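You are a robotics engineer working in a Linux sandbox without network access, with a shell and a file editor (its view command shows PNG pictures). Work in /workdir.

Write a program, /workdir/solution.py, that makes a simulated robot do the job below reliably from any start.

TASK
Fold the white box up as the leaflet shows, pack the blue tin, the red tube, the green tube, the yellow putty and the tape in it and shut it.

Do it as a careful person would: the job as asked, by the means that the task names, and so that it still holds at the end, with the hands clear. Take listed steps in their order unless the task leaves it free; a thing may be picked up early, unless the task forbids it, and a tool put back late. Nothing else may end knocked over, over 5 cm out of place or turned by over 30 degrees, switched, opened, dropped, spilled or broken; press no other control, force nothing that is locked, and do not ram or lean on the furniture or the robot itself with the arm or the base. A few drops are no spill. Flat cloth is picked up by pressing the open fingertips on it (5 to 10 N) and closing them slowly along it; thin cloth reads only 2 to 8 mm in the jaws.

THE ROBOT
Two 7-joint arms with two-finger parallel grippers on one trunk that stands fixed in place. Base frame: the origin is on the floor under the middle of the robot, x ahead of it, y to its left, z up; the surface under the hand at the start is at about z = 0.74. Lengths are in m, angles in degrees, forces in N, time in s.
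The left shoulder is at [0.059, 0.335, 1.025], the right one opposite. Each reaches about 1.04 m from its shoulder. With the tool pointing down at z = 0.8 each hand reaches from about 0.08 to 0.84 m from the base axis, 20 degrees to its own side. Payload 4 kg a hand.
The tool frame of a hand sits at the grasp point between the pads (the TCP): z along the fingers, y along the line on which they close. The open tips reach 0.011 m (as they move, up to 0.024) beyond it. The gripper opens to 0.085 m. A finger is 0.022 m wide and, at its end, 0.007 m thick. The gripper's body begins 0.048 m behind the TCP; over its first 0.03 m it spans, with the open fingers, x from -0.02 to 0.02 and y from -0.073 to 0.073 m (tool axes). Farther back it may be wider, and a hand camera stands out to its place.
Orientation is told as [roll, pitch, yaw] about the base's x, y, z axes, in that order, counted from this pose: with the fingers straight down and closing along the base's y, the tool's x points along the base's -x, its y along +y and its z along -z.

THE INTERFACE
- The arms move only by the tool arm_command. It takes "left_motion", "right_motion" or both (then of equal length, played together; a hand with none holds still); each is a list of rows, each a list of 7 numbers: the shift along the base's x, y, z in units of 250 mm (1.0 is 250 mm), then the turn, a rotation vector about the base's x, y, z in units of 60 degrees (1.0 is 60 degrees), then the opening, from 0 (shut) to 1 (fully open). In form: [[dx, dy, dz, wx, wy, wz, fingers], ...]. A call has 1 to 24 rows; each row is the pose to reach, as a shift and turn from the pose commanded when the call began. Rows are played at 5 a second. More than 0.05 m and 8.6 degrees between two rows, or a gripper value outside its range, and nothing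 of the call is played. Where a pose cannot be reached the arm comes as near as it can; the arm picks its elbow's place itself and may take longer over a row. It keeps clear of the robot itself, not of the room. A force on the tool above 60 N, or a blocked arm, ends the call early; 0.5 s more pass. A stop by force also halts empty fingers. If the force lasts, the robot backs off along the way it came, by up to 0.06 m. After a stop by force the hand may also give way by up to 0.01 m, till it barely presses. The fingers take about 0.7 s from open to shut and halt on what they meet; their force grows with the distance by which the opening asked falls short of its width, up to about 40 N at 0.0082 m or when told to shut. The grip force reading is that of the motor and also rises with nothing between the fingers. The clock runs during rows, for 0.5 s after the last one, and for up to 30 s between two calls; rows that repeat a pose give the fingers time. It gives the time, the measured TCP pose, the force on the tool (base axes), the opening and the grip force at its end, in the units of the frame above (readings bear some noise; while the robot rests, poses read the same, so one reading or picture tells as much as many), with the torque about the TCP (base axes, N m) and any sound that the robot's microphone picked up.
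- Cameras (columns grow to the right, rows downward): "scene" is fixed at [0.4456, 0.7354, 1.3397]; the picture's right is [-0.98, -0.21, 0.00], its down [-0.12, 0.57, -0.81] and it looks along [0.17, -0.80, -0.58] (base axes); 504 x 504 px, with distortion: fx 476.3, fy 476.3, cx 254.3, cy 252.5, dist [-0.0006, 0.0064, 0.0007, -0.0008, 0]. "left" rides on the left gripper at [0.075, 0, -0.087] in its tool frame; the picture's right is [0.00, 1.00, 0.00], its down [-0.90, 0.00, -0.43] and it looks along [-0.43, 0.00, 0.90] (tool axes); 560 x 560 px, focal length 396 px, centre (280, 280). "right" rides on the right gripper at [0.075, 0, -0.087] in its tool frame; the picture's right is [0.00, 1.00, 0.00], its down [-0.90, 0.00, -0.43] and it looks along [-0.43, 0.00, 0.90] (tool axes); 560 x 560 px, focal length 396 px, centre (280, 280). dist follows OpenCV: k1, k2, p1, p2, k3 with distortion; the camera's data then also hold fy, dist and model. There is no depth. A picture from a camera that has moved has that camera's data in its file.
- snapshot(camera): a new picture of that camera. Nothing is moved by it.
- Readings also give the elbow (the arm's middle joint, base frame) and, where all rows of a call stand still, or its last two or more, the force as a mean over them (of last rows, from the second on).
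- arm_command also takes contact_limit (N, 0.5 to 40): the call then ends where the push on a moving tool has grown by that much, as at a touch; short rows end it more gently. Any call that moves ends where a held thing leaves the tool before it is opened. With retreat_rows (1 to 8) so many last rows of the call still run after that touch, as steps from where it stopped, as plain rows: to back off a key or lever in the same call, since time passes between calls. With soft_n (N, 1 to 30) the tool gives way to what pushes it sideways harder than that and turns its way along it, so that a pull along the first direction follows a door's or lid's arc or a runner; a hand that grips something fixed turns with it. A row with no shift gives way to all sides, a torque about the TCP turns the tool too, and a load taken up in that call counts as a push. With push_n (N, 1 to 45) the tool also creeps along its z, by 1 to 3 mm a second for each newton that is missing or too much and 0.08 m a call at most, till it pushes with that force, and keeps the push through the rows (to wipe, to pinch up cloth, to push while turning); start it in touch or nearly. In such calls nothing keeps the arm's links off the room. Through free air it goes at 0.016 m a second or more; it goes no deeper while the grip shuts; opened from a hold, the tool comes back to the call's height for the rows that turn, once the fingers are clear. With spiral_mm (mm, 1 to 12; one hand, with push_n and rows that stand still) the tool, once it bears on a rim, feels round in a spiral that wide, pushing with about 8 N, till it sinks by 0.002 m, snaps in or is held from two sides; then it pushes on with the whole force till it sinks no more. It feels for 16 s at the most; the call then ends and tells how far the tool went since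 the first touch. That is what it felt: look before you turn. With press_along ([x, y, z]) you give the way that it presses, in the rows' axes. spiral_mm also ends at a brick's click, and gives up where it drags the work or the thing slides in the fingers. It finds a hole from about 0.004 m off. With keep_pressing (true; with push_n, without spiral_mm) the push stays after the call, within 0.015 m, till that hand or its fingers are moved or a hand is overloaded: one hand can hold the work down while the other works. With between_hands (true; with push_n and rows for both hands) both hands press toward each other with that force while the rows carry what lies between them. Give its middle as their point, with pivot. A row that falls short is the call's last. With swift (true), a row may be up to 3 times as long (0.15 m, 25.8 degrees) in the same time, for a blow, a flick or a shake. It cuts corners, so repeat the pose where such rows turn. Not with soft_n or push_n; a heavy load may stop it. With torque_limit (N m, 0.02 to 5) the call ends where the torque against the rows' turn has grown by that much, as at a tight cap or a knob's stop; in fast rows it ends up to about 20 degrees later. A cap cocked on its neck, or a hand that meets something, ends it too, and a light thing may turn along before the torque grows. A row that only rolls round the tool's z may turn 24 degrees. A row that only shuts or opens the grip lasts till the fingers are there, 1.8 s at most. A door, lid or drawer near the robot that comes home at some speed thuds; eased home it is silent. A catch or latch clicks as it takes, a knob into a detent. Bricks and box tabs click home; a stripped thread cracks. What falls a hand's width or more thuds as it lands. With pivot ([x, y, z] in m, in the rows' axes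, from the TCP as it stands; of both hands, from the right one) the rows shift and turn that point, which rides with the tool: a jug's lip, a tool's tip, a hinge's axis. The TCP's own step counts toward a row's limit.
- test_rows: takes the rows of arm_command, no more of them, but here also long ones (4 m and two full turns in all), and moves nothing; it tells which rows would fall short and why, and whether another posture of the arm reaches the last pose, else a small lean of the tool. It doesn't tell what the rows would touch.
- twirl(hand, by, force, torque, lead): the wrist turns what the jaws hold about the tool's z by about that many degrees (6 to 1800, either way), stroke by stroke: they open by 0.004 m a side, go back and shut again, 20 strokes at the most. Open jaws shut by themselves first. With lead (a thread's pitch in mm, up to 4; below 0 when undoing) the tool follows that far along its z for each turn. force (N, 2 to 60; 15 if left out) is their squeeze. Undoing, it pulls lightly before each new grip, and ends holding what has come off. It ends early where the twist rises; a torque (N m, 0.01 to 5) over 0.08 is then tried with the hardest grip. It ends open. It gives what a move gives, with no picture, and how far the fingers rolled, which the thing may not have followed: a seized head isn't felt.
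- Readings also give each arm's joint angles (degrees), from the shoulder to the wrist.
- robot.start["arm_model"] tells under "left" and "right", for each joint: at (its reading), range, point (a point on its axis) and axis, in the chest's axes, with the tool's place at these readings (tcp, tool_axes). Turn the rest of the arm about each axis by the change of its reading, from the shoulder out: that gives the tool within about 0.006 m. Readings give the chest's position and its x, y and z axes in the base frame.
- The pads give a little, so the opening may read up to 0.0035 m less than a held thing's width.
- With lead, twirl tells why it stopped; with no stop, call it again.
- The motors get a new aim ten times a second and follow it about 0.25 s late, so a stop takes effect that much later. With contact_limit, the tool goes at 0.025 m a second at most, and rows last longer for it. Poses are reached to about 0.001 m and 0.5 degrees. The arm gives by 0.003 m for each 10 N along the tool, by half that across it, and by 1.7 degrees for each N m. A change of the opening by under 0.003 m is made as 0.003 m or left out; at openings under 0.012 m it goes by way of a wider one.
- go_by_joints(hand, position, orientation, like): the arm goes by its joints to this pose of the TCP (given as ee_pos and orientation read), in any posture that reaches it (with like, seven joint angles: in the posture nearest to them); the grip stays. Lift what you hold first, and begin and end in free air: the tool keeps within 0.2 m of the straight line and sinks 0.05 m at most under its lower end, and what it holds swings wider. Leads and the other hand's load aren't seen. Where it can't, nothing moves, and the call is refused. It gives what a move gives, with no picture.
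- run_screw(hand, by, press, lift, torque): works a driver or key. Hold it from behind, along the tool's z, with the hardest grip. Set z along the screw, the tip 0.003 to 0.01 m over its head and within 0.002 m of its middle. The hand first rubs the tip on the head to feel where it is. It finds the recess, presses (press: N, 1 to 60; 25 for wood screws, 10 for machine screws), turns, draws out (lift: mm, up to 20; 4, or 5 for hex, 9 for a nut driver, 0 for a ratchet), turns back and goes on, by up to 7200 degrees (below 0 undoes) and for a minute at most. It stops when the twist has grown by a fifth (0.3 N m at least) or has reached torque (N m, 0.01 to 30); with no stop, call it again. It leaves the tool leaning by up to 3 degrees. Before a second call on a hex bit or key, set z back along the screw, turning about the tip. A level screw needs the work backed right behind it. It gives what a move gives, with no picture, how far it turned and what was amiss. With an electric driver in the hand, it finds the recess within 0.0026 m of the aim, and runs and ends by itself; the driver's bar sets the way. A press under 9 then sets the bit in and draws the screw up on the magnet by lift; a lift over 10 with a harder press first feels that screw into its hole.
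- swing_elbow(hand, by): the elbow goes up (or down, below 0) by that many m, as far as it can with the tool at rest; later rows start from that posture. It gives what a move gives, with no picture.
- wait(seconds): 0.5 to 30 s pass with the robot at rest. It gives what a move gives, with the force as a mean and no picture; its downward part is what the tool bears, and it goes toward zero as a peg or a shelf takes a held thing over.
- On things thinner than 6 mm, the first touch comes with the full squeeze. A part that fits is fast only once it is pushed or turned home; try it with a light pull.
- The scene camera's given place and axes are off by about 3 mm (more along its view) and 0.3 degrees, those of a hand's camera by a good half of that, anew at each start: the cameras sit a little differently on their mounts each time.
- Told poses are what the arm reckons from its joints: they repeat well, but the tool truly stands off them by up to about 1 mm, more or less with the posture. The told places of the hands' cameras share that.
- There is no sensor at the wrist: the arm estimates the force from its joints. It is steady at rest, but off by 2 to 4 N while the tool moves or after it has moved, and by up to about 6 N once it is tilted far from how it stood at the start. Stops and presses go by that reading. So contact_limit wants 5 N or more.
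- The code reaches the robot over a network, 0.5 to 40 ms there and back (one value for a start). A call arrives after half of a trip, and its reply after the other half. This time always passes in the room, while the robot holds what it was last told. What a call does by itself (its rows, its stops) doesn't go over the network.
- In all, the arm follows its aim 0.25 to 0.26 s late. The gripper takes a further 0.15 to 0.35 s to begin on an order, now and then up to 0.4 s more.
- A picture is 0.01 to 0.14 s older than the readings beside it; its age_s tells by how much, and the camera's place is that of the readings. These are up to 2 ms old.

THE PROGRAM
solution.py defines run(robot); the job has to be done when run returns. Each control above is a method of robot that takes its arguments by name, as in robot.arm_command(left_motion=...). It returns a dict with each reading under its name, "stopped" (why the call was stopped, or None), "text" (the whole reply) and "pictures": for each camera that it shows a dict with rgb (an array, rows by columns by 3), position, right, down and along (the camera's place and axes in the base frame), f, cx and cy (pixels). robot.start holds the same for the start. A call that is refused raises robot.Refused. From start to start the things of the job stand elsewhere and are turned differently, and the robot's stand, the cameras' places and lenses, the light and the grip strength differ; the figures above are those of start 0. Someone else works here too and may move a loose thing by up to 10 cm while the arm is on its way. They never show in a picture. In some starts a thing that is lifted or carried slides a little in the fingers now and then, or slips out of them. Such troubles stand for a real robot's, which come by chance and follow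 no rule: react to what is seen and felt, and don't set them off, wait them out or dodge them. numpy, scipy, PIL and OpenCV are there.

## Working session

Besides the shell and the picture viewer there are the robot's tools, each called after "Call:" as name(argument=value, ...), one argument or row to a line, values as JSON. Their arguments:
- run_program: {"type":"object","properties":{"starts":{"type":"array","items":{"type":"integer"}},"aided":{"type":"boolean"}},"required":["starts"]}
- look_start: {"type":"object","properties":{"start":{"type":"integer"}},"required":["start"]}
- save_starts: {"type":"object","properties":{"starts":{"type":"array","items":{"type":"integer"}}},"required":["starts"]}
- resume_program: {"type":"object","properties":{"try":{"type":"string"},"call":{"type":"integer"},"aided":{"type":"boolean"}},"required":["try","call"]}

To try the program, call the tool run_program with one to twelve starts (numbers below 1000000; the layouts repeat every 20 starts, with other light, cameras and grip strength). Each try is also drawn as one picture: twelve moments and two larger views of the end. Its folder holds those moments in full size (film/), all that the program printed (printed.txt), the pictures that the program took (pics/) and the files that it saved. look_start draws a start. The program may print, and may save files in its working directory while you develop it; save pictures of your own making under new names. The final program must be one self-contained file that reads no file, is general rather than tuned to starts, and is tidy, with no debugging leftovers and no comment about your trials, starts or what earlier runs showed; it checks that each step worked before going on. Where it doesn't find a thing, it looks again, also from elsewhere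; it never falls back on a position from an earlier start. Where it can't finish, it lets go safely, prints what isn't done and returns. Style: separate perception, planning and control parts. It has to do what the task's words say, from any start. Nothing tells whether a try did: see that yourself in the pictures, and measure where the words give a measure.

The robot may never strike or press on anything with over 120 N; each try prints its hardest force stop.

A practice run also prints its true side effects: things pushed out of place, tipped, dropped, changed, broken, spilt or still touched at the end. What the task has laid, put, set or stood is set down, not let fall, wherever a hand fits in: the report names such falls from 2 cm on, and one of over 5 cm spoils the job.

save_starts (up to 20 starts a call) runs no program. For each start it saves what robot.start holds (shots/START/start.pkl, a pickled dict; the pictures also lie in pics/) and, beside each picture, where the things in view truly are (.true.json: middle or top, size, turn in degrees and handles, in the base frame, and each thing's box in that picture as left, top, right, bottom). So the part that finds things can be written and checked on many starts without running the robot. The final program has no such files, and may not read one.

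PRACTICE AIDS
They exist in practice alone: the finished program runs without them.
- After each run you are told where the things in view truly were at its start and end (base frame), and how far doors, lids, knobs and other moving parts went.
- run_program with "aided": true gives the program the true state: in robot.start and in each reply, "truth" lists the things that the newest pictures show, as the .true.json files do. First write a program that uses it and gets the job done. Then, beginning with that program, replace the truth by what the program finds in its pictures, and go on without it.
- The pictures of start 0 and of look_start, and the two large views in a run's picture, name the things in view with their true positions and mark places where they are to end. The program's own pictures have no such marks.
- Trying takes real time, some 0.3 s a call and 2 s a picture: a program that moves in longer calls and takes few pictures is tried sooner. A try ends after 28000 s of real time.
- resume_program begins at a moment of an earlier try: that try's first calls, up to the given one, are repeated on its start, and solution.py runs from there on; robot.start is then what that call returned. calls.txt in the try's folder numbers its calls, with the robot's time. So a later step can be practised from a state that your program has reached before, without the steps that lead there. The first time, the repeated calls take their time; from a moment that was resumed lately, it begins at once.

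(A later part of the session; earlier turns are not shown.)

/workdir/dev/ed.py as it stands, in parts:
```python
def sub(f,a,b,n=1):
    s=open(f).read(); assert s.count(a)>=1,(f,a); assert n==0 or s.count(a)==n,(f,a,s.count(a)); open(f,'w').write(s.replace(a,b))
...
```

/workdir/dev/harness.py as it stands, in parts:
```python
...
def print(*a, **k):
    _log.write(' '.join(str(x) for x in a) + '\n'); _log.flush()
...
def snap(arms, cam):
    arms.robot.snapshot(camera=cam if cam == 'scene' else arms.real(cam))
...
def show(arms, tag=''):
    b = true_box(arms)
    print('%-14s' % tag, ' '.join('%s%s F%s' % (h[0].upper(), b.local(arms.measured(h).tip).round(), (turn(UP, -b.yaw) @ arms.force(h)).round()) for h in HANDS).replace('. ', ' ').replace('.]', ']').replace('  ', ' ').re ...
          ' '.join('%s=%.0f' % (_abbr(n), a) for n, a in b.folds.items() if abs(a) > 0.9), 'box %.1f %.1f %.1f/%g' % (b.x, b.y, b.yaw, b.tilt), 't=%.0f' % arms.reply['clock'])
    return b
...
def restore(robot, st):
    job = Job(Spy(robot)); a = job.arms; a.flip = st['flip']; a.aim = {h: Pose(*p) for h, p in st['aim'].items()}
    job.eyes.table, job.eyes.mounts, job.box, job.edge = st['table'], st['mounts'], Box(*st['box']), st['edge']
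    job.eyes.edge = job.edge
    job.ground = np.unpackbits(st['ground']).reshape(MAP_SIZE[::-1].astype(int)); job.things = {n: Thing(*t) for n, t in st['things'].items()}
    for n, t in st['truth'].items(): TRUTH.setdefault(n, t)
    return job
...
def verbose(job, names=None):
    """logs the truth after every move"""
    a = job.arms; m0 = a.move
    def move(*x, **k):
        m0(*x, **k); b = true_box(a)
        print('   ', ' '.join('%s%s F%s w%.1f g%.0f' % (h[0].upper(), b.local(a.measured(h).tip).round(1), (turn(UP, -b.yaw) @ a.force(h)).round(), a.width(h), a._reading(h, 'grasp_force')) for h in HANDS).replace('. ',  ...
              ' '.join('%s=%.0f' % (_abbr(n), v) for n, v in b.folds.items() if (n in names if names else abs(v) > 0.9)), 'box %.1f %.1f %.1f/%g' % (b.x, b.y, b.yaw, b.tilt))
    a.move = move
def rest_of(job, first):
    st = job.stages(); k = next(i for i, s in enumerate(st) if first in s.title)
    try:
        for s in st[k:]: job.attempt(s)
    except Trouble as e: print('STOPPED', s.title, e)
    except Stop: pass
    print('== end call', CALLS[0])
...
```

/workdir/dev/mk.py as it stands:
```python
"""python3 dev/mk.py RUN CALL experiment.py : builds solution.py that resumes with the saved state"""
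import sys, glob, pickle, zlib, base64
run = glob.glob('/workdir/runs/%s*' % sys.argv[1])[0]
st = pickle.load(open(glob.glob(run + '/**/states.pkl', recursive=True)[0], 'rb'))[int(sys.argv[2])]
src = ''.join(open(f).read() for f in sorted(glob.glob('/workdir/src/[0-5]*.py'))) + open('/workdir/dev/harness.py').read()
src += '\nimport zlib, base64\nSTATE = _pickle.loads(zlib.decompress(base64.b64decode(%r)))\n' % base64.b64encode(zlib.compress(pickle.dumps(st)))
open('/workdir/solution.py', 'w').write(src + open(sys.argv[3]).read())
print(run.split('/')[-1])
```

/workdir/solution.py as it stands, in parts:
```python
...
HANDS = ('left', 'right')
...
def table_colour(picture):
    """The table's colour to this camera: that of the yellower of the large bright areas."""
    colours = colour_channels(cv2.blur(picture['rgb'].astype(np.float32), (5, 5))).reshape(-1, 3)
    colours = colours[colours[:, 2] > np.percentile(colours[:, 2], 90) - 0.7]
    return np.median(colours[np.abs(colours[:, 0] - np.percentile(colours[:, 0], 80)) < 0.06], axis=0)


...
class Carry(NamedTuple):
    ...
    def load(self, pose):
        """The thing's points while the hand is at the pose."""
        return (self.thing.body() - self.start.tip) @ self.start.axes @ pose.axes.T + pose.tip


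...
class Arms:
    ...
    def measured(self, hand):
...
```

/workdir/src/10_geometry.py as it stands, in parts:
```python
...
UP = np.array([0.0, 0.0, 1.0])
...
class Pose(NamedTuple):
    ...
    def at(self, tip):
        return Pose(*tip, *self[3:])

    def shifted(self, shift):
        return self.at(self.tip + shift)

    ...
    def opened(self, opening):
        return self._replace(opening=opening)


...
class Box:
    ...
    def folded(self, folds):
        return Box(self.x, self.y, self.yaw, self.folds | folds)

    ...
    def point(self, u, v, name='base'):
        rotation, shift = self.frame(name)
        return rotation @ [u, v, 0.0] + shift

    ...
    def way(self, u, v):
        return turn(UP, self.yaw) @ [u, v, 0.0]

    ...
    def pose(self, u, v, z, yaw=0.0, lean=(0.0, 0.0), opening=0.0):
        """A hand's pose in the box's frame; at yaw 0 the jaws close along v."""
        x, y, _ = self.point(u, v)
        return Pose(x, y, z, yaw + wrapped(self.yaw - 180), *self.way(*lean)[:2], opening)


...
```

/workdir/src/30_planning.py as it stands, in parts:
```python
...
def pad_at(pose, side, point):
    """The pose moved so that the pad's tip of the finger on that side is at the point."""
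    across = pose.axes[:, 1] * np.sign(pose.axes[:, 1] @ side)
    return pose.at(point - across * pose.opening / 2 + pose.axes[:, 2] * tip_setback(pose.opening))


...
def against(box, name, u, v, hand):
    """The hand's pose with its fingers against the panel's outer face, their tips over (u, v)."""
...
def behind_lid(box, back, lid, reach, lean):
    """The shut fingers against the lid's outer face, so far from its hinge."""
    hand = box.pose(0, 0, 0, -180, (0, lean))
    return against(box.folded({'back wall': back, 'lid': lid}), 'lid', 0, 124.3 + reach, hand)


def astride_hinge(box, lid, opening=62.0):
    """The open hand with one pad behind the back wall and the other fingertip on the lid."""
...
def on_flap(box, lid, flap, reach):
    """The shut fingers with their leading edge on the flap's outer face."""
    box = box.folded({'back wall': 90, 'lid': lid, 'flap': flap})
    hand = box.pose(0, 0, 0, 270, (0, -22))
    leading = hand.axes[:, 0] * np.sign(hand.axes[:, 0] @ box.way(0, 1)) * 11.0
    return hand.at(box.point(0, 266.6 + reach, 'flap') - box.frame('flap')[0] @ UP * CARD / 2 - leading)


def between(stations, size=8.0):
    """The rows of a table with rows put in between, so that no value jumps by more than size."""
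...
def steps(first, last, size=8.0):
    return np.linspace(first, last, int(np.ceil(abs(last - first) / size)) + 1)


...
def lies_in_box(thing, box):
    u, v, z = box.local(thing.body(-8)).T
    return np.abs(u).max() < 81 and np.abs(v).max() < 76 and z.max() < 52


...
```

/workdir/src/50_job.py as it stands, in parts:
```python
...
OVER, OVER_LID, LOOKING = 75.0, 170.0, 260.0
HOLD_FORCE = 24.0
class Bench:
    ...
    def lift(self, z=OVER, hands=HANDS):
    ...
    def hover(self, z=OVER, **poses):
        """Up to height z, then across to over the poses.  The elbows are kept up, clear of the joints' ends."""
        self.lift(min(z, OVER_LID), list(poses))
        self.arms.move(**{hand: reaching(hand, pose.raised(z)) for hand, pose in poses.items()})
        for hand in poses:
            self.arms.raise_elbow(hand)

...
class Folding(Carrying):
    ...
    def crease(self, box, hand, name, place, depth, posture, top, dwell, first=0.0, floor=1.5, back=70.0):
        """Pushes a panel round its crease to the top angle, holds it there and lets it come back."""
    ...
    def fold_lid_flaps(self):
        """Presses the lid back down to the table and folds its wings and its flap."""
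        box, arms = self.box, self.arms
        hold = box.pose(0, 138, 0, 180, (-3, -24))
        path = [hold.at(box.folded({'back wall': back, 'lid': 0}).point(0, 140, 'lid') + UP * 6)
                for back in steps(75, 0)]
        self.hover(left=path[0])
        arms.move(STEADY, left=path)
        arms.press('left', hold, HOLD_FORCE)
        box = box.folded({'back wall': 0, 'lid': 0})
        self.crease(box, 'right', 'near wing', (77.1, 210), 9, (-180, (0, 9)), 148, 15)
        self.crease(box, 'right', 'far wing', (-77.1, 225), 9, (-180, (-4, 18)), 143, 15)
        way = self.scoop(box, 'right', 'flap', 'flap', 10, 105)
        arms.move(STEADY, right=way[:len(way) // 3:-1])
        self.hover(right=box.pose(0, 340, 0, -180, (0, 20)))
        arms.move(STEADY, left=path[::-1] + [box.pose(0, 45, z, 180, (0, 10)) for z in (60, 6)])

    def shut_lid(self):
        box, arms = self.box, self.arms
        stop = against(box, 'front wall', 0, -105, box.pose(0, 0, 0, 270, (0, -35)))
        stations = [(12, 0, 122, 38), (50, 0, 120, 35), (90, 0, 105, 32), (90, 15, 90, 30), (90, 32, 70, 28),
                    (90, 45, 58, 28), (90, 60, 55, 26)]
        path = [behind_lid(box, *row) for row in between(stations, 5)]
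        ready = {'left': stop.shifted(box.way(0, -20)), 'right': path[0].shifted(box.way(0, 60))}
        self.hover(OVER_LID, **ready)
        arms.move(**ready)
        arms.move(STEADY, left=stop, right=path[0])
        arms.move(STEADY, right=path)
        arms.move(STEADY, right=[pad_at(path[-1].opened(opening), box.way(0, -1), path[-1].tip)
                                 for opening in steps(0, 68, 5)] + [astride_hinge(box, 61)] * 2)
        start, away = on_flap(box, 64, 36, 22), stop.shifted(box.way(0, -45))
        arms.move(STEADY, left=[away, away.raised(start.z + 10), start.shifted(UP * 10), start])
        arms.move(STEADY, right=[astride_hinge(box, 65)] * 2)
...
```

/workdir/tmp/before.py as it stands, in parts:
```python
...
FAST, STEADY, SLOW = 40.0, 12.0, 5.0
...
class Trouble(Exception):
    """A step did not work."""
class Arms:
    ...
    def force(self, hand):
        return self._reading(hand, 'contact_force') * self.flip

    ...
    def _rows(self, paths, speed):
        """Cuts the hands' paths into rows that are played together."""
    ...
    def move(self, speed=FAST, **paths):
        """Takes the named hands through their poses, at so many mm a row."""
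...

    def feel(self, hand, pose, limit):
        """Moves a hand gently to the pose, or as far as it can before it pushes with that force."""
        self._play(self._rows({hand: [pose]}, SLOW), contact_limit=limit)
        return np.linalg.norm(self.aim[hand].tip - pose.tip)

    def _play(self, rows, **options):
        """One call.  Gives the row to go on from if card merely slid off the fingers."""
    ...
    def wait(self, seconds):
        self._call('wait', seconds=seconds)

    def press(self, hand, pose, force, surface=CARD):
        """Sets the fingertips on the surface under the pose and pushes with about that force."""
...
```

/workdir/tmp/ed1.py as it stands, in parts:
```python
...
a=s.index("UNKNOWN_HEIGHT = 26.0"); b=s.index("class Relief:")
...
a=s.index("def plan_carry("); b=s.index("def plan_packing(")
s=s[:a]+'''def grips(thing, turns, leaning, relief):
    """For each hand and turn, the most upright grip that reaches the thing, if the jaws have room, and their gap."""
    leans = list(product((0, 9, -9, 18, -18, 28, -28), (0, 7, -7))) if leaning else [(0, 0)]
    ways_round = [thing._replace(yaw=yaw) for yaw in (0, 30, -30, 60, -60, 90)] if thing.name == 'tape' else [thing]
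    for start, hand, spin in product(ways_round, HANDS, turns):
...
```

View /workdir/tmp/m.png

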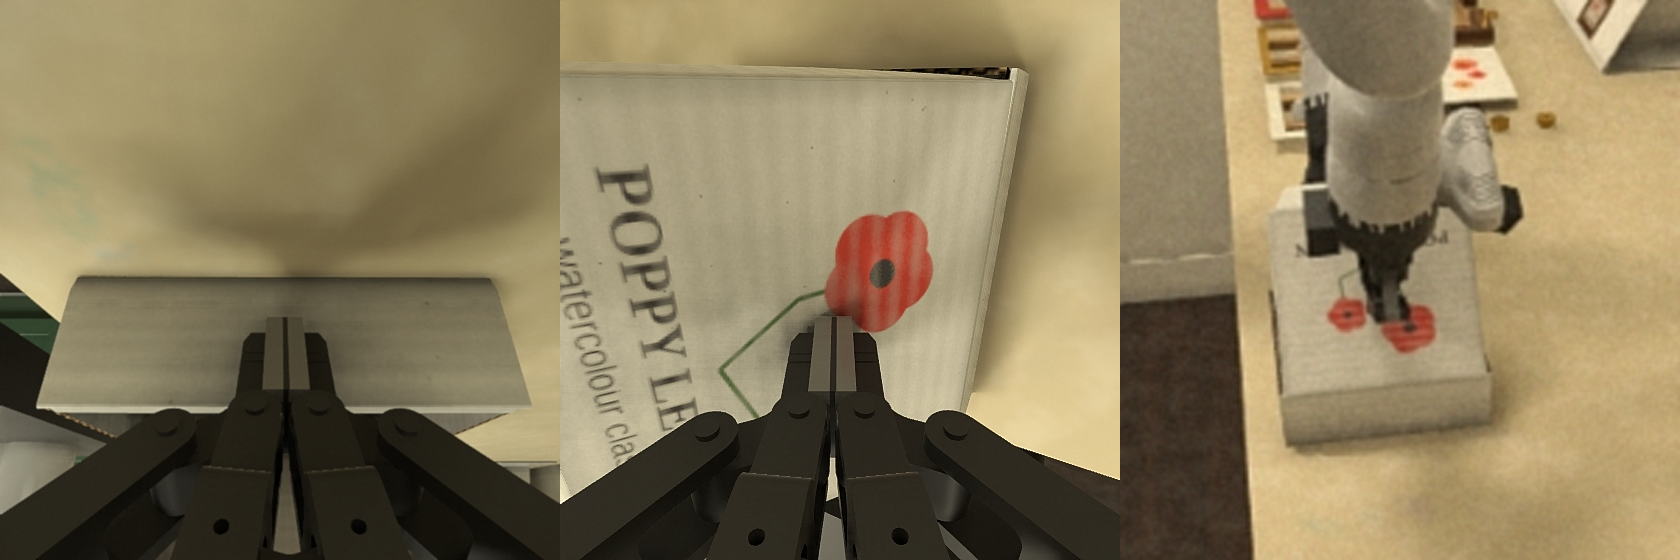

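```bash
cd /workdir && grep -h "^== \(fold_lid\|shut\|check\)" runs/075_start344/log.txt runs/075_start353/log.txt runs/070_start206/log.txt; cat dev/ed.py; sed -n '/^def find_box/,/^def [a-z_]*(.*$/p' src/2*.py | head -50; sed -n '/^def clear_of_lid/,/^def /p' src/3*.py
cat > dev/e1.py <<'E'
def run(robot):
    job = restore(robot, STATE); a = job.arms
    box, arms, self = job.box, job.arms, job
    W = ['back wall', 'lid', 'near wing', 'far wing', 'flap', 'near side', 'far side']
    verbose(job, W)
    hold = box.pose(0, 138, 0, 180, (-3, -24))
    path = [hold.at(box.folded({'back wall': back, 'lid': 0}).point(0, 140, 'lid') + UP * 6) for back in steps(75, 0)]
    self.hover(left=path[0])
    arms.move(STEADY, left=path)
    arms.press('left', hold, HOLD_FORCE)
    box = box.folded({'back wall': 0, 'lid': 0})
    for top, dwell in ((143, 15), (143, 15), (147, 15), (150, 15), (150, 30)):
        print('TRY', top, dwell)
        self.crease(box, 'right', 'far wing', (-77.1, 225), 9, (-180, (-4, 18)), top, dwell)
        snap(a, 'scene'); a.wait(10); show(a, 'rest')
E
python3 dev/mk.py 075_start344 $(grep "^== fold_lid" runs/075_start344/log.txt | awk '{print $NF}') dev/e1.py
```

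```text
== fold_lid_flaps call 459
== check_packing call 609
== shut_lid call 627
== fold_lid_flaps call 439
== check_packing call 653
== shut_lid call 671
== fold_lid_flaps call 419
== check_packing call 537
== shut_lid call 555
def sub(f,a,b,n=1):
    s=open(f).read(); assert s.count(a)>=1,(f,a); assert n==0 or s.count(a)==n,(f,a,s.count(a)); open(f,'w').write(s.replace(a,b))
J,P,C,V,G,H,HEAD='src/50_job.py','src/30_planning.py','src/40_control.py','src/20_perception.py','src/10_geometry.py','dev/harness.py','src/00_head.py'
def find_box(views, box, folds):
    """The box, folded as far on its way to the given folds as the views show, or None."""
    ranges = {name: np.linspace(angle, box.folds[name], 25)
              for name, angle in folds.items() if angle > box.folds[name] + 6}
    trials = []
    for k in (0, 12, 24) if ranges else (0,):
        trial = box.folded(folds | {name: angles[k] for name, angles in ranges.items()})
        trial, _, share = fit_box(views, rough_box(views, trial, box.yaw + np.arange(-24, 25, 4)))
        trials.append((card_covered(trial, views) - EVIDENCE * (k > 0), share, trial))
    _, share, box = max(trials, key=lambda trial: trial[0])
    for _ in range(2 * len(ranges)):
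        other = refolded(views, box, ranges)
        if not other:
            break
        box, _, share = fit_box(views, other)
    return box if share > 0.4 else None


# ---- the things

TILT_DOUBT = 0.2
DIRECTIONS = np.array([heading(angle) for angle in range(0, 360, 10)]).T


class Patch:
    """A coloured patch in a view, by its outermost points in all directions, as they lie on the table's plane."""

    def __init__(self, view, points):
        self.view = view
        self.corners = points[np.argmax(points @ DIRECTIONS, axis=0)]
        self.reach = np.sum(self.corners * DIRECTIONS.T, axis=1) + 0.5

    def middle(self, z):
        """The point at height z that hides the patch's middle."""
        middle, camera = np.array([*DIRECTIONS @ self.reach * 2 / len(self.reach), 0.0]), self.view.position
        return camera + (middle - camera) * (1 - z / camera[2])

    def overreach(self, points):
        """In all directions, how far the points reach beyond the patch."""
        return (self.view.shadow(points) @ DIRECTIONS).max(axis=0) - self.reach

    def cut_off(self, box):
        """In all directions, whether the patch ends at the edge of a wall."""
        edges = rim(box, self.view)[0]
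        return cdist(self.corners, self.view.shadow(edges[edges[:, 2] > 25])).min(axis=1, initial=np.inf) < 6


def patches(view, kind):
def clear_of_lid(thing, box):
    """Whether the thing lies in the box, out of the way of the lid, its wings and its flap."""
    u, v, z = box.local(thing.body()).T
    return np.abs(u).max() < 76 and -63.5 < v.min() and v.max() < 78 and z.max() < 45
075_start344
```

Call:
resume_program(
  try="075_start344",
  call=459,
  aided=true,
)

```text
start 344: the program ran to its end; ended at 1067 s after 51 calls; force stops 0; side effects: kit box lid is still touched; picture: runs/078_start344/film.png
truly, at the start (base frame, m): white box middle [0.531, 0.071, 0.741], turned 169.0 degrees; blue tin middle [0.753, 0.139, 0.749], turned -157.0 degrees; white box inside top [0.531, 0.07, 0.742], turned 169.0 degrees; red tube middle [0.448, 0.313, 0.748], turned 6.0 degrees; green tube middle [0.562, -0.258, 0.748], turned -32.0 degrees; yellow putty middle [0.765, 0.005, 0.748], turned -6.0 degrees; tape middle [0.663, -0.24, 0.749], turned -50.0 degrees; white box lid flap middle [0.475, -0.21, 0.741], turned to -0.0 degrees (shut 90.0, open 0.0); white box right front ear middle [0.448, 0.192, 0.741], turned to -0.0 degrees (shut 90.0, open 0.0); white box inner wall middle [0.561, 0.222, 0.741], turned to -0.0 degrees (shut 90.0, open 0.0); white box lid middle [0.493, -0.12, 0.741], turned to -0.0 degrees (shut 90.0, open 0.0); white box wall top middle [0.556, 0.196, 0.741], turned to -0.0 degrees (shut 90.0, open 0.0); white box front wall middle [0.551, 0.169, 0.741], turned to -0.0 degrees (shut 90.0, open 0.0); white box left lid wing middle [0.587, -0.142, 0.741], turned to 0.0 degrees (shut 90.0, open 0.0); white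 box right lid wing middle [0.398, -0.105, 0.741], turned to 0.0 degrees (shut 90.0, open 0.0); white box right side middle [0.428, 0.092, 0.741], turned to -0.0 degrees (shut 90.0, open 0.0)
truly, at the end (base frame, m): white box middle [0.46, 0.071, 0.779], turned -180.0 degrees; blue tin middle [0.753, 0.139, 0.749], turned -157.0 degrees; white box inside top [0.46, 0.07, 0.779], turned -180.0 degrees; red tube middle [0.448, 0.313, 0.748], turned 6.0 degrees; yellow putty middle [0.765, 0.005, 0.748], turned -6.0 degrees; tape middle [0.663, -0.24, 0.749], turned -50.0 degrees; white box back wall middle [0.461, -0.019, 0.741], turned to 29.6 degrees (shut 90.0, open 0.0); white box left back ear middle [0.516, -0.004, 0.764], turned to 88.4 degrees (shut 90.0, open 0.0); white box right back ear middle [0.406, -0.004, 0.764], turned to 90.8 degrees (shut 90.0, open 0.0); white box lid middle [0.462, -0.114, 0.741], turned to 0.1 degrees (shut 90.0, open 0.0); white box left lid wing middle [0.539, -0.117, 0.76], turned to 90.4 degrees (shut 90.0, open 0.0); white box right lid wing middle [0.369, -0.118, 0.751], turned to 33.1 degrees (shut 90.0, open 0.0); white box left side middle [0.542, 0.06, 0.8], turned to 89.0 degrees (shut 90.0, open 0.0); white box right side middle [0.379, 0.059, 0.8], turned to 89.0 degrees (shut 90.0, open 0.0); white box lid flap middle [0.462, -0.204, 0.749], turned to 23.0 degrees (shut 90.0, open 0.0); white box inner wall middle [0.46, 0.12, 0.835], turned to 94.5 degrees (shut 90.0, open 0.0)
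truly, parts that move: white box lid flap turns from 90 (shut) to 0 (open) degrees: -0 at the start, -0 to 54.3 on the way, 23 at the end; white box right front ear turns from 90 (shut) to 0 (open) degrees: -0 at the start, -14.5 to 144.2 on the way, 89.6 at the end; white box inner wall turns from 90 (shut) to 0 (open) degrees: -0 at the start, -0 to 124.1 on the way, 94.5 at the end; white box lid turns from 90 (shut) to 0 (open) degrees: -0 at the start, -1.3 to 2.7 on the way, 0.1 at the end; white box wall top turns from 90 (shut) to 0 (open) degrees: -0 at the start, -3.1 to 88.3 on the way, 85.1 at the end; white box front wall turns from 90 (shut) to 0 (open) degrees: -0 at the start, -1.7 to 90.7 on the way, 89.4 at the end; white box left lid wing turns from 90 (shut) to 0 (open) degrees: 0 at the start, 0 to 150.9 on the way, 90.4 at the end; white box right lid wing turns from 90 (shut) to 0 (open) degrees: 0 at the start, 0 to 61.6 on the way, 33.1 at the end
```

```bash
cd /workdir && cut -c1-200 runs/078_start344/log.txt | sed 's/box .*//' 
```

```text
    L[ 0.1 91.7 75.1] F[-2 -1 1] w0.0 g17 R[-21.8 185.2 259.9] F[ 0 -2 1] w85.2 g0 BACK=35 LID=-0 FLAP=23 NS=89 NW=33 FS=89 FW=23 
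    L[ 1.2 128.8 7.2] F[-2 -0 2] w0.0 g18 R[-20.9 174.6 259.8] F[ 0 -2 1] w85.2 g0 BACK=30 LID=-0 FLAP=23 NS=89 NW=33 FS=89 FW=23 
    L[ 0.5 127.5 8.4] F[-1 1 0] w0.0 g18 R[-20.8 174.6 259.8] F[ 0 -2 1] w85.2 g0 BACK=30 LID=-0 FLAP=23 NS=89 NW=33 FS=89 FW=23 
    L[ 0.4 126.7 3 ] F[ 2 -4 16] w0.0 g18 R[-20.6 174.5 259.9] F[ 0 -2 1] w85.2 g0 BACK=30 LID=0 FLAP=23 NS=89 NW=33 FS=89 FW=23 
    L[ 0.3 126.8 2.8] F[ 4 -5 22] w0.0 g18 R[-20.5 174.5 260 ] F[ 0 -2 1] w85.2 g0 BACK=30 LID=0 FLAP=23 NS=89 NW=33 FS=89 FW=23 
TRY 143 15
    L[ 0.3 126.8 2.8] F[ 4 -5 22] w0.0 g18 R[-133.2 229.7 75.3] F[ 0 -2 -0] w0.0 g19 BACK=30 LID=0 FLAP=23 NS=89 NW=33 FS=89 FW=23 
    L[ 0.1 127 2.8] F[ 4 -5 22] w0.0 g18 R[-62.5 214.8 22.3] F[-1 -2 5] w0.0 g19 BACK=30 LID=0 FLAP=23 NS=89 NW=33 FS=89 FW=141 
    L[ 0.9 127.5 2.8] F[ 3 -4 22] w0.0 g18 R[-100 215 30.7] F[ 1 -3 1] w0.0 g19 BACK=30 LID=0 FLAP=23 NS=89 NW=33 FS=89 FW=84 
    L[ 0.8 127.5 2.8] F[ 3 -4 22] w0.0 g17 R[-99.3 214.4 74.6] F[ 0 -1 1] w0.0 g19 BACK=30 LID=0 FLAP=23 NS=89 NW=33 FS=89 FW=84 
rest           L[ 1 127 3] F[ 3 -4 21] R[-99 213 75] F[ 0 -1 1] FRONT=89 TOP=85 INNER=94 BACK=30 FLAP=23 NS=89 NFE=90 NBE=91 NW=33 FS=89 FFE=90 FBE=88 FW=84 
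TRY 143 15
    L[ 0.6 126.7 2.8] F[ 3 -4 21] w0.0 g17 R[-131.3 228.7 73.8] F[ 1 -2 2] w0.0 g18 BACK=30 LID=0 FLAP=23 NS=89 NW=33 FS=89 FW=84 
    L[ 0.5 126.8 2.8] F[ 2 -4 21] w0.0 g18 R[-61.1 213.4 20.6] F[-2 -2 4] w0.0 g18 BACK=30 LID=0 FLAP=23 NS=89 NW=33 FS=89 FW=144 
    L[ 0.4 127.2 3 ] F[ 2 -3 22] w0.0 g18 R[-99.2 214.2 29.5] F[ 1 -1 1] w0.0 g19 BACK=30 LID=0 FLAP=23 NS=89 NW=33 FS=89 FW=86 
    L[ 0.4 127.2 3 ] F[ 2 -3 21] w0.0 g18 R[-99.5 214.1 74.7] F[-0 -2 1] w0.0 g18 BACK=30 LID=0 FLAP=23 NS=89 NW=33 FS=89 FW=86 
rest           L[ 0 127 3] F[ 2 -3 21] R[-99 214 74] F[-0 -2 1] FRONT=89 TOP=85 INNER=94 BACK=30 FLAP=23 NS=89 NFE=90 NBE=91 NW=33 FS=89 FFE=90 FBE=88 FW=86 
TRY 147 15
    L[ 0.3 127.3 3 ] F[ 2 -3 21] w0.0 g18 R[-131.8 229 74 ] F[-2 -1 2] w0.0 g18 BACK=30 LID=0 FLAP=23 NS=89 NW=33 FS=89 FW=86 
    L[ 0.2 127.4 2.9] F[ 2 -3 21] w0.0 g18 R[-59.8 213.4 19.4] F[-1 -3 3] w0.0 g19 BACK=30 LID=0 FLAP=23 NS=89 NW=33 FS=89 FW=148 
    L[ -1.3 127.5 2.9] F[ 2 -3 21] w0.0 g18 R[-101.7 212.6 29.4] F[ 1 -0 2] w0.0 g19 BACK=30 LID=0 FLAP=23 NS=89 NW=33 FS=89 FW=89 
    L[ -1.3 127.5 3 ] F[ 1 -2 20] w0.0 g18 R[-101.9 211.5 74.2] F[ 0 -3 2] w0.0 g19 BACK=30 LID=0 FLAP=23 NS=89 NW=33 FS=89 FW=89 
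rest           L[ -1 128 3] F[ 1 -2 20] R[-102 212 74] F[ 0 -3 2] FRONT=89 TOP=85 INNER=94 BACK=30 FLAP=23 NS=89 NFE=90 NBE=91 NW=33 FS=89 FFE=90 FBE=88 FW=88 
TRY 150 15
    L[ -1.4 127.7 2.9] F[ 1 -2 21] w0.0 g17 R[-134.5 225.7 74.5] F[-0 -1 0] w0.0 g18 BACK=30 LID=0 FLAP=23 NS=89 NW=33 FS=89 FW=88 
    L[ -1.4 127.7 2.8] F[ 1 -2 20] w0.0 g17 R[-61.9 212.6 18.2] F[-3 -2 2] w0.0 g19 BACK=30 LID=0 FLAP=23 NS=89 NW=33 FS=89 FW=150 
    L[ -1.5 127.8 2.8] F[ 1 -2 21] w0.0 g17 R[-102.2 212.2 29.6] F[ 0 -1 1] w0.0 g19 BACK=30 LID=0 FLAP=23 NS=89 NW=33 FS=89 FW=90 
    L[ -1.5 127.8 2.8] F[ 1 -2 20] w0.0 g17 R[-101.8 212.4 74.5] F[ 1 -2 0] w0.0 g18 BACK=30 LID=0 FLAP=23 NS=89 NW=33 FS=89 FW=90 
rest           L[ -2 128 3] F[ 1 -2 20] R[-102 212 74] F[ 2 -2 0] FRONT=89 TOP=85 INNER=94 BACK=30 FLAP=23 NS=89 NFE=90 NBE=91 NW=33 FS=89 FFE=90 FBE=88 FW=90 
TRY 150 30
    L[ -1.6 127.9 2.8] F[ 1 -2 21] w0.0 g18 R[-134.8 226 74.2] F[-0 -2 2] w0.0 g18 BACK=30 LID=0 FLAP=23 NS=89 NW=33 FS=89 FW=90 
    L[ -1.7 128 2.8] F[ 1 -2 20] w0.0 g18 R[-61.7 212.3 18 ] F[-1 -2 2] w0.0 g18 BACK=30 LID=0 FLAP=23 NS=89 NW=33 FS=89 FW=151 
    L[ -1.8 127.1 2.8] F[ 0 -2 20] w0.0 g17 R[-101.9 211.4 29.9] F[-0 -1 1] w0.0 g18 BACK=30 LID=0 FLAP=23 NS=89 NW=33 FS=89 FW=90 
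    L[ -1.8 127.1 2.8] F[ 0 -1 20] w0.0 g18 R[-101.1 210.6 74.2] F[-1 -1 2] w0.0 g19 BACK=30 LID=0 FLAP=23 NS=89 NW=33 FS=89 FW=90 
rest           L[ -2 127 3] F[ 0 -1 20] R[-101 211 74] F[-1 -1 2] FRONT=89 TOP=85 INNER=94 BACK=30 FLAP=23 NS=89 NFE=90 NBE=91 NW=33 FS=89 FFE=90 FBE=88 FW=90 
```

```bash
cd /workdir && grep -n "def table_colour" -A12 src/2*.py; ls runs/076_start406/pics | head -12; cat > dev/e2.py <<'E'
def run(robot):
    job = restore(robot, STATE); a = job.arms
    box, arms, self = job.box, job.arms, job
    W = ['back wall', 'lid', 'near wing', 'far wing', 'flap', 'near side', 'far side']
    snap(a, 'scene'); show(a, 'before')
    stop = against(box, 'front wall', 0, -105, box.pose(0, 0, 0, 270, (0, -35)))
    stations = [(12, 0, 122, 38), (50, 0, 120, 35), (90, 0, 105, 32), (90, 15, 90, 30), (90, 32, 70, 28),
                (90, 45, 58, 28), (90, 60, 55, 26)]
    rows = between(stations, 5)
    path = [behind_lid(box, *row) for row in rows]
    ready = {'left': stop.shifted(box.way(0, -20)), 'right': path[0].shifted(box.way(0, 60))}
    self.hover(OVER_LID, **ready)
    arms.move(**ready)
    verbose(job, W)
    arms.move(STEADY, left=stop, right=path[0])
    arms.move(STEADY, right=path[:15]); snap(a, 'scene')
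    for row, pose in list(zip(rows, path))[15:]:
        print(row)
        arms.move(STEADY, right=[pose])
E
python3 dev/mk.py 075_start344 627 dev/e2.py
```

```text
19:def table_colour(picture):
20-    """The table's colour to this camera: that of the yellower of the large bright areas."""
21-    colours = colour_channels(cv2.blur(picture['rgb'].astype(np.float32), (5, 5))).reshape(-1, 3)
22-    colours = colours[colours[:, 2] > np.percentile(colours[:, 2], 90) - 0.7]
23-    return np.median(colours[np.abs(colours[:, 0] - np.percentile(colours[:, 0], 80)) < 0.06], axis=0)
24-
25-
26-def card_likeness(yellow, light, darkest):
27-    """From 1 for white card to -1 for the table or the floor."""
28-    return np.where(light > darkest, np.clip(2 * yellow / CARD_YELLOW - 1, -1, 1), -1)
29-
30-
31-class View:
000_left.json
000_left.png
000_right.json
000_right.png
000_scene.json
000_scene.png
008_left.json
008_left.png
009_right.json
009_right.png
015_left.json
015_left.png
075_start344
```

Call:
resume_program(
  try="075_start344",
  call=627,
  aided=true,
)

```text
start 344: the program ran to its end; ended at 1184 s after 25 calls; force stops 0; side effects: kit box front is still touched; kit box lid is still touched; picture: runs/079_start344/film.png
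truly, at the start (base frame, m): white box middle [0.531, 0.071, 0.741], turned 169.0 degrees; blue tin middle [0.753, 0.139, 0.749], turned -157.0 degrees; white box inside top [0.531, 0.07, 0.742], turned 169.0 degrees; red tube middle [0.448, 0.313, 0.748], turned 6.0 degrees; green tube middle [0.562, -0.258, 0.748], turned -32.0 degrees; yellow putty middle [0.765, 0.005, 0.748], turned -6.0 degrees; tape middle [0.663, -0.24, 0.749], turned -50.0 degrees; white box lid flap middle [0.475, -0.21, 0.741], turned to -0.0 degrees (shut 90.0, open 0.0); white box right front ear middle [0.448, 0.192, 0.741], turned to -0.0 degrees (shut 90.0, open 0.0); white box inner wall middle [0.561, 0.222, 0.741], turned to -0.0 degrees (shut 90.0, open 0.0); white box lid middle [0.493, -0.12, 0.741], turned to -0.0 degrees (shut 90.0, open 0.0); white box wall top middle [0.556, 0.196, 0.741], turned to -0.0 degrees (shut 90.0, open 0.0); white box front wall middle [0.551, 0.169, 0.741], turned to -0.0 degrees (shut 90.0, open 0.0); white box left lid wing middle [0.587, -0.142, 0.741], turned to 0.0 degrees (shut 90.0, open 0.0); white box right lid wing middle [0.398, -0.105, 0.741], turned to 0.0 degrees (shut 90.0, open 0.0); white box right side middle [0.428, 0.092, 0.741], turned to -0.0 degrees (shut 90.0, open 0.0)
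truly, at the end (base frame, m): white box middle [0.461, 0.084, 0.741], turned -179.0 degrees; blue tin middle [0.443, 0.119, 0.751], turned -179.0 degrees; white box inside top [0.461, 0.082, 0.742], turned -179.0 degrees; red tube middle [0.44, 0.066, 0.75], turned 1.0 degrees; green tube middle [0.441, 0.027, 0.75], turned 0.0 degrees; yellow putty middle [0.51, 0.046, 0.751], turned 2.0 degrees; tape middle [0.507, 0.105, 0.751], turned -77.0 degrees; white box wall top middle [0.461, 0.157, 0.79], turned to 83.8 degrees (shut 90.0, open 0.0); white box lid middle [0.462, 0.071, 0.825], turned to 60.3 degrees (shut 90.0, open 0.0); white box front wall middle [0.461, 0.16, 0.766], turned to 89.5 degrees (shut 90.0, open 0.0); white box inner wall middle [0.461, 0.154, 0.766], turned to 95.3 degrees (shut 90.0, open 0.0); white box right front ear middle [0.408, 0.156, 0.766], turned to 89.6 degrees (shut 90.0, open 0.0); white box lid flap middle [0.461, 0.152, 0.851], turned to 52.3 degrees (shut 90.0, open 0.0); white box back wall middle [0.462, 0.008, 0.766], turned to 90.5 degrees (shut 90.0, open 0.0); white box right lid wing middle [0.383, 0.082, 0.81], turned to 87.5 degrees (shut 90.0, open 0.0); white box left lid wing middle [0.54, 0.084, 0.81], turned to 87.4 degrees (shut 90.0, open 0.0)
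truly, parts that move: white box lid flap turns from 90 (shut) to 0 (open) degrees: -0 at the start, -0 to 104.9 on the way, 52.3 at the end; white box right front ear turns from 90 (shut) to 0 (open) degrees: -0 at the start, -0 to 89.6 on the way, 89.6 at the end; white box inner wall turns from 90 (shut) to 0 (open) degrees: -0 at the start, -0 to 95.3 on the way, 95.3 at the end; white box lid turns from 90 (shut) to 0 (open) degrees: -0 at the start, -0.7 to 60.3 on the way, 60.3 at the end; white box wall top turns from 90 (shut) to 0 (open) degrees: -0 at the start, -0 to 85.1 on the way, 83.8 at the end; white box front wall turns from 90 (shut) to 0 (open) degrees: -0 at the start, -0 to 89.5 on the way, 89.5 at the end; white box left lid wing turns from 90 (shut) to 0 (open) degrees: 0 at the start, 0 to 143.5 on the way, 87.4 at the end; white box right lid wing turns from 90 (shut) to 0 (open) degrees: 0 at the start, 0 to 146.6 on the way, 87.5 at the end
```

```bash
cd /workdir && cut -c1-220 runs/079_start344/log.txt | sed 's/box .*//; s/ w0.0 g[0-9]*//g' | paste -sd' ' | sed 's/ \(\[ *[0-9]*\.[0-9]* \+[0-9.]* \+[0-9.]* \+[0-9.]* *\]\)     /\n\1 /g' | cut -c1-260 | tail -22
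python3 - <<'E'
# a state for the failed try, rebuilt from its own pictures and the true pose of the box
import pickle, glob, cv2, numpy as np, os
src=''.join(open(f).read() for f in sorted(glob.glob('/workdir/src/[0-5]*.py')))
exec(src)
st=pickle.load(open('/workdir/runs/075_start344/states.pkl','rb'))[627]
d='/workdir/runs/076_start406/pics/'
st['table']={c: table_colour({'rgb': cv2.imread(d+f)[:,:,::-1]}) for c,f in (('left','008_left.png'),('right','009_right.png'))}
st['mounts']={c: np.zeros(6) for c in ('left','right')}
print(st['edge'], st['box'], st['things'], st['aim'])
st['edge']-=50; x,y,yaw,f=st['box']; st['box']=(410.0,85.0,180.0,f)
st['things']={n:(t[0],t[1]-50,*t[2:]) for n,t in st['things'].items()}
st['truth']={}
pickle.dump(st,open('/workdir/tmp/st406.pkl','wb'))
E
cat > dev/mk406.py <<'E'
import sys, glob, pickle, zlib, base64
st = pickle.load(open('/workdir/tmp/st406.pkl', 'rb'))
src = ''.join(open(f).read() for f in sorted(glob.glob('/workdir/src/[0-5]*.py'))) + open('/workdir/dev/harness.py').read()
src += '\nimport zlib, base64\nSTATE = _pickle.loads(zlib.decompress(base64.b64decode(%r)))\n' % base64.b64encode(zlib.compress(pickle.dumps(st)))
src += '''
_restore0 = restore
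def restore(robot, st):
    job = _restore0(robot, st); a = job.arms
    a.aim = {h: a.measured(h) for h in HANDS}
    return job
'''
open('/workdir/solution.py', 'w').write(src + open(sys.argv[1]).read())
E
sed -i 's/^        arms.move(STEADY, right=\[pose\])/        arms.move(STEADY, right=[pose])\n        if np.linalg.norm(a.force("right")) > 30: break/' dev/e2.py; python3 dev/mk406.py dev/e2.py
```

```text
before         L[ 0 -1 170] F[-1 -0 0] R[ 8 553 170] F[ 1 -2 1] FRONT=89 TOP=85 INNER=94 BACK=31 FLAP=53 NS=89 NFE=90 NBE=91 NW=88 FS=90 FFE=90 FBE=85 FW=86      L[ 0.4 -86.2 30.4] F[-1 -1 2] R[ 1.4 248.5 3.2] F[ 0 -0 3] BACK=31 LID=-1 FLAP=53 NS=89 NW=88 FS=9
[ 85.    0.  106.9  32.4] L[ 0.5 -85.5 30.4] F[-1 -1 2] R[ -0.6 98.2 154.3] F[ 1 -1 1] BACK=31 LID=6 FLAP=52 NS=89 NW=88 FS=90 FW=86 
[ 90.   0. 105.  32.] L[ 0.5 -85.5 30.4] F[-1 -1 2] R[ -0.7 83.6 153.5] F[ 0 -1 2] BACK=31 LID=6 FLAP=52 NS=89 NW=88 FS=90 FW=86 
[ 90.    5.  100.   31.3] L[ 0.5 -85.3 30.3] F[-1 -1 2] R[ -0.9 74 148.7] F[ 1 -1 2] BACK=31 LID=7 FLAP=52 NS=89 NW=88 FS=90 FW=86 
[90.  10.  95.  30.7] L[ 0.5 -85.4 30.3] F[-1 -1 2] R[ -0.7 65 143.3] F[-1 -2 2] BACK=31 LID=10 FLAP=52 NS=89 NW=88 FS=90 FW=86 
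[90. 15. 90. 30.] L[ 0.5 -85.3 30.4] F[-1 -1 2] R[ -0.1 57.7 136.9] F[ 0 -3 3] BACK=31 LID=15 FLAP=52 NS=89 NW=88 FS=90 FW=86 
[90.  19.2 85.  29.5] L[ 0.4 -86.2 30.4] F[-1 -1 2] R[ -0.4 51 130.1] F[ 1 -2 3] BACK=90 LID=19 FLAP=52 NS=89 NW=88 FS=90 FW=86 
[90.  23.5 80.  29. ] L[ 0.5 -86.3 30.4] F[-1 -1 2] R[ 0.4 47 124 ] F[ 1 -1 3] BACK=90 LID=23 FLAP=52 NS=89 NW=88 FS=90 FW=86 
[90.  27.8 75.  28.5] L[ 0.4 -86.3 30.4] F[-1 -1 2] R[ 0.1 43.2 116.8] F[ 1 -1 3] BACK=90 LID=28 FLAP=52 NS=89 NW=88 FS=90 FW=86 
[90. 32. 70. 28.] L[ 0.5 -86.2 30.4] F[-1 -1 2] R[ 0.1 40.9 110.2] F[ 0 -1 3] BACK=90 LID=32 FLAP=52 NS=89 NW=88 FS=90 FW=86 
[90.  36.3 66.  28. ] L[ 0.4 -86.4 30.4] F[-1 -1 2] R[ -0.2 38.7 103.8] F[-0 -0 4] BACK=90 LID=36 FLAP=52 NS=89 NW=88 FS=90 FW=86 
[90.  40.7 62.  28. ] L[ 0.6 -86.3 30.4] F[-1 -1 2] R[ 0.8 36.6 97.3] F[ 0 -1 3] BACK=90 LID=41 FLAP=52 NS=89 NW=88 FS=90 FW=86 
[90. 45. 58. 28.] L[ 0.6 -86.3 30.4] F[-1 -1 2] R[-0.2 36 91.7] F[-0 0 3] BACK=90 LID=45 FLAP=52 NS=89 NW=88 FS=90 FW=86 
[90.  50.  57.  27.3] L[ 0.6 -86.2 30.4] F[-1 -1 2] R[-0.7 33 87 ] F[ 0 -0 2] BACK=90 LID=50 FLAP=52 NS=89 NW=88 FS=90 FW=87 
[90.  55.  56.  26.7] L[ 0.6 -86.3 30.4] F[-1 -1 2] R[-0.4 30.4 82.3] F[-0 0 1] BACK=90 LID=55 FLAP=52 NS=89 NW=88 FS=90 FW=87 
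[90. 60. 55. 26.] L[ 0.5 -86.3 30.4] F[-1 -1 2] R[-0 27.7 77.5] F[ 1 -1 2] BACK=90 LID=60 FLAP=52 NS=89 NW=88 FS=90 FW=87 
348.54267474484607 (np.float64(461.49967235716446), np.float64(84.69831652793323), np.float64(180.51532285249112), {'front wall': np.float64(90.0), 'wall top': np.float64(90.0), 'inner wall': np.float64(90.0), 'back wall': 32, 'lid': 0.0, 'flap': np.float64(54.0), 'near side': np.float64(90.0), 'near front ear': np.float64(90.0), 'near back ear': 89, 'near wing': np.float64(88.0), 'far side': np.float64(90.0), 'far front ear': np.float64(90.0), 'far back ear': 89, 'far wing': np.float64(87.0)}) {'blue tin': ('blue tin', np.float64(442.905462198055), np.float64(118.94706943671515), np.float64(180.86427853760372), 0.0, 0.0, 0.0), 'red tube': ('red tube', np.float64(439.733461146558), np.float64(65.89814130154717), np.float64(0.664734548380702), 0.0, 0.0, 0.0), 'green tube': ('green tube', np.float64(439.8561435088975), np.float64(27.83154408516012), np.float64(0.1534272201984091), 0.0, 0.0, 0.0), 'yellow putty': ('yellow putty', np.float64(509.9285270977172), np.float64(46.359549594464035), np.float64(1.5528128629193505), 0.0, 0.0, 0.0), 'tape': ('tape', np.float64(506.2132823953295), np.float64(104.71511601087302), np.float64(15.024515370144238), 0.0, 0.0, 0.0)} {'left': (np.float64(461.49967235716446), np.float64(84.69831652793323), np.float64(170.0), np.float64(-14.876160322064294), np.float64(0.0), np.float64(0.0), np.float64(85.0)), 'right': (np.float64(458.54267474484607), np.float64(-470.0), np.float64(170.0), np.float64(-180.0), np.float64(0.0), np.float64(0.0), np.float64(85.0))}
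```

Call:
resume_program(
  try="076_start406",
  call=569,
  aided=true,
)

```text
start 406: the program ran to its end; ended at 1081 s after 24 calls; force stops 0; side effects: kit box front is still touched; kit box lid is still touched; picture: runs/080_start406/film.png
truly, at the start (base frame, m): white box middle [0.415, 0.098, 0.741], turned -170.0 degrees; blue tin middle [0.665, 0.039, 0.749], turned -12.0 degrees; white box inside top [0.415, 0.097, 0.742], turned -170.0 degrees; red tube middle [0.377, 0.305, 0.748], turned -10.0 degrees; green tube middle [0.412, -0.294, 0.748], turned 7.0 degrees; yellow putty middle [0.747, -0.279, 0.748], turned -171.0 degrees; tape middle [0.633, -0.128, 0.749], turned -149.0 degrees; white box left front ear middle [0.501, 0.217, 0.741], turned to -0.0 degrees (shut 90.0, open 0.0); white box left side middle [0.519, 0.117, 0.741], turned to -0.0 degrees (shut 90.0, open 0.0); white box lid flap middle [0.465, -0.184, 0.741], turned to 0.0 degrees (shut 90.0, open 0.0); white box front wall middle [0.398, 0.197, 0.741], turned to -0.0 degrees (shut 90.0, open 0.0); white box wall top middle [0.393, 0.223, 0.741], turned to -0.0 degrees (shut 90.0, open 0.0); white box inner wall middle [0.388, 0.25, 0.741], turned to -0.0 degrees (shut 90.0, open 0.0); easel upright middle [0.477, -0.415, 0.748], turned -90.0 degrees; white box lid middle [0.449, -0.094, 0.741], turned to 0.0 degrees (shut 90.0, open 0.0); white box left back ear middle [0.536, 0.019, 0.741], turned to 0.0 degrees (shut 90.0, open 0.0)
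truly, at the end (base frame, m): white box middle [0.41, 0.086, 0.741], turned 180.0 degrees; blue tin middle [0.393, 0.121, 0.751], turned 0.0 degrees; white box inside top [0.41, 0.085, 0.742], turned 180.0 degrees; red tube middle [0.39, 0.068, 0.75], turned -1.0 degrees; green tube middle [0.39, 0.03, 0.75], turned -1.0 degrees; yellow putty middle [0.459, 0.047, 0.751], turned -180.0 degrees; tape middle [0.457, 0.107, 0.751], turned -178.0 degrees; white box lid middle [0.41, 0.057, 0.844], turned to 39.4 degrees (shut 90.0, open 0.0); white box wall top middle [0.41, 0.158, 0.79], turned to 86.7 degrees (shut 90.0, open 0.0); white box front wall middle [0.41, 0.161, 0.766], turned to 90.5 degrees (shut 90.0, open 0.0); white box inner wall middle [0.41, 0.155, 0.766], turned to 92.4 degrees (shut 90.0, open 0.0); white box right front ear middle [0.358, 0.159, 0.766], turned to 90.7 degrees (shut 90.0, open 0.0); white box left lid wing middle [0.489, 0.073, 0.835], turned to 84.1 degrees (shut 90.0, open 0.0); white box right lid wing middle [0.332, 0.074, 0.835], turned to 89.3 degrees (shut 90.0, open 0.0); white box lid flap middle [0.41, 0.123, 0.897], turned to 54.1 degrees (shut 90.0, open 0.0); white box back wall middle [0.41, 0.011, 0.766], turned to 90.8 degrees (shut 90.0, open 0.0)
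truly, parts that move: white box left front ear turns from 90 (shut) to 0 (open) degrees: -0 at the start, -13.4 to 140.9 on the way, 89.6 at the end; white box left side turns from 90 (shut) to 0 (open) degrees: -0 at the start, -0 to 142.3 on the way, 91.1 at the end; white box lid flap turns from 90 (shut) to 0 (open) degrees: 0 at the start, 0 to 108.4 on the way, 54.1 at the end; white box front wall turns from 90 (shut) to 0 (open) degrees: -0 at the start, -1.8 to 90.8 on the way, 90.5 at the end; white box wall top turns from 90 (shut) to 0 (open) degrees: -0 at the start, -3.2 to 90.5 on the way, 86.7 at the end; white box inner wall turns from 90 (shut) to 0 (open) degrees: -0 at the start, -0 to 122.9 on the way, 92.4 at the end; white box lid turns from 90 (shut) to 0 (open) degrees: 0 at the start, -1.1 to 39.4 on the way, 39.4 at the end; white box left back ear turns from 90 (shut) to 0 (open) degrees: 0 at the start, -13.4 to 151.8 on the way, 87.4 at the end
```

```bash
cd /workdir && cut -c1-220 runs/080_start406/log.txt | sed 's/box .*//; s/ w0.0 g[0-9]*//g; s/L\[[^]]*\] F\[[^]]*\]//' | grep -v "^\[" | sed -n '1p;11,30p'
```

```text
before          R[ -6 552 171] F[-3 -0 0] FRONT=89 TOP=87 INNER=92 NS=89 NFE=90 NBE=89 FS=91 FFE=90 FBE=87 
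     R[ -1.1 43.6 117.3] F[-2 2 2] BACK=90 LID=27 FLAP=54 NS=89 NW=89 FS=91 FW=86 
     R[ -1.2 41.8 109.8] F[-3 2 2] BACK=90 LID=31 FLAP=54 NS=89 NW=89 FS=91 FW=86 
     R[ -0.6 38.9 104 ] F[-3 2 3] BACK=90 LID=36 FLAP=54 NS=89 NW=89 FS=91 FW=86 
     R[-1.4 37.7 98.8] F[-2 3 4] BACK=90 LID=39 FLAP=54 NS=89 NW=89 FS=91 FW=86 
     R[-1.6 36.9 97.5] F[-1 5 13] BACK=91 LID=39 FLAP=54 NS=89 NW=89 FS=91 FW=86 
     R[-1.2 37.2 96.8] F[ 1 9 20] BACK=91 LID=39 FLAP=54 NS=89 NW=89 FS=91 FW=85 
     R[-1.5 36.9 96.4] F[ 3 15 28] BACK=91 LID=39 FLAP=54 NS=89 NW=89 FS=91 FW=84 
```

```bash
cd /workdir && cp -r src tmp/src_072 && python3 - <<'E'
exec(open('dev/ed.py').read())
sub(C,'''    def feel(self, hand, pose, limit):
        """Moves a hand gently to the pose, or as far as it can before it pushes with that force."""
        self._play(self._rows({hand: [pose]}, SLOW), contact_limit=limit)
        return np.linalg.norm(self.aim[hand].tip - pose.tip)
''','''    def feel(self, hand, path, limit, speed=SLOW):
        """Moves a hand gently along a short path until it pushes with that force.  Gives how far short it stays."""
        path = [path] if isinstance(path, Pose) else path
        self._play(self._rows({hand: path}, speed), contact_limit=limit)
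        return np.linalg.norm(self.aim[hand].tip - path[-1].tip)
''')
sub(J,"(77.1, 210), 9, (-180, (0, 9)), 148, 15)","(77.1, 210), 9, (-180, (0, 9)), 151, 15)")
sub(J,"(-77.1, 225), 9, (-180, (-4, 18)), 143, 15)","(-77.1, 225), 9, (-180, (-4, 18)), 148, 15)")
sub(J,'''        """Presses the lid back down to the table and folds its wings and its flap."""
''','''        """Presses the lid back down to the table and folds its wings and its flap.

        An empty tray tips up meanwhile, and is pressed down again at the end.
        """
''')
sub(J,'''        arms.move(STEADY, left=path[::-1] + [box.pose(0, 45, z, 180, (0, 10)) for z in (60, 6)])

    def shut_lid(self):
        box, arms = self.box, self.arms
        stop = against(box, 'front wall', 0, -105, box.pose(0, 0, 0, 270, (0, -35)))
        stations = [(12, 0, 122, 38), (50, 0, 120, 35), (90, 0, 105, 32), (90, 15, 90, 30), (90, 32, 70, 28),
                    (90, 45, 58, 28), (90, 60, 55, 26)]
        path = [behind_lid(box, *row) for row in between(stations, 5)]
        ready = {'left': stop.shifted(box.way(0, -20)), 'right': path[0].shifted(box.way(0, 60))}
        self.hover(OVER_LID, **ready)
        arms.move(**ready)
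        arms.move(STEADY, left=stop, right=path[0])
        arms.move(STEADY, right=path)
        arms.move(STEADY, right=[pad_at(path[-1].opened(opening), box.way(0, -1), path[-1].tip)
                                 for opening in steps(0, 68, 5)] + [astride_hinge(box, 61)] * 2)
        start, away = on_flap(box, 64, 36, 22), stop.shifted(box.way(0, -45))
''','''        empty = not any(lies_in_box(thing, box) for thing in self.things.values())
        arms.move(STEADY, left=path[::-1] + [box.pose(0, 45, z, 180, (0, 10)) for z in (60, 6) if empty])

    def lead_wings_in(self):
        """Brings the lid over until its wings are inside the tray.  If one catches on a side, they are folded again."""
        box, arms = self.box, self.arms
        stop = against(box, 'front wall', 0, -105, box.pose(0, 0, 0, 270, (0, -35)))
        up = [(12, 0, 122, 38), (50, 0, 120, 35), (90, 0, 105, 32), (90, 15, 90, 30)]
        over = [up[-1], (90, 32, 70, 28), (90, 45, 58, 28), (90, 60, 55, 26)]
        up, over = ([behind_lid(box, *row) for row in between(stations, 5)] for stations in (up, over))
        ready = {'left': stop.shifted(box.way(0, -20)), 'right': up[0].shifted(box.way(0, 60))}
        self.hover(OVER_LID, **ready)
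        arms.move(**ready)
        arms.move(STEADY, left=stop, right=up[0])
        arms.move(STEADY, right=up)
        if arms.feel('right', over, 15, STEADY) > 3:
            arms.move(STEADY, right=up[::-1] + [ready['right']])
            arms.move(STEADY, left=ready['left'])
            self.lift(OVER_LID)
            self.fold_lid_flaps()
            raise Trouble('a wing of the lid catches on a side')

    def shut_lid(self):
        self.lead_wings_in()
        box, arms = self.box, self.arms
        stop, pusher = arms.aim['left'], arms.aim['right']
        arms.move(STEADY, right=[pad_at(pusher.opened(opening), box.way(0, -1), pusher.tip)
                                 for opening in steps(0, 68, 5)] + [astride_hinge(box, 61)] * 2)
        start, away = on_flap(box, 64, 36, 22), stop.shifted(box.way(0, -45))
''')
E
awk 'length>120' src/*.py; cat > dev/e3.py <<'E'
def run(robot):
    job = restore(robot, STATE); a = job.arms
    W = ['back wall', 'lid', 'near wing', 'far wing', 'flap', 'near side', 'far side']
    verbose(job, W)
    w0 = a.wait
    def wait(s):
        w0(s)
        if s > 5: snap(a, 'scene')
    a.wait = wait
    rest_of(job, 'shut')
E
python3 dev/mk406.py dev/e3.py
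```

```text
(no output)
```

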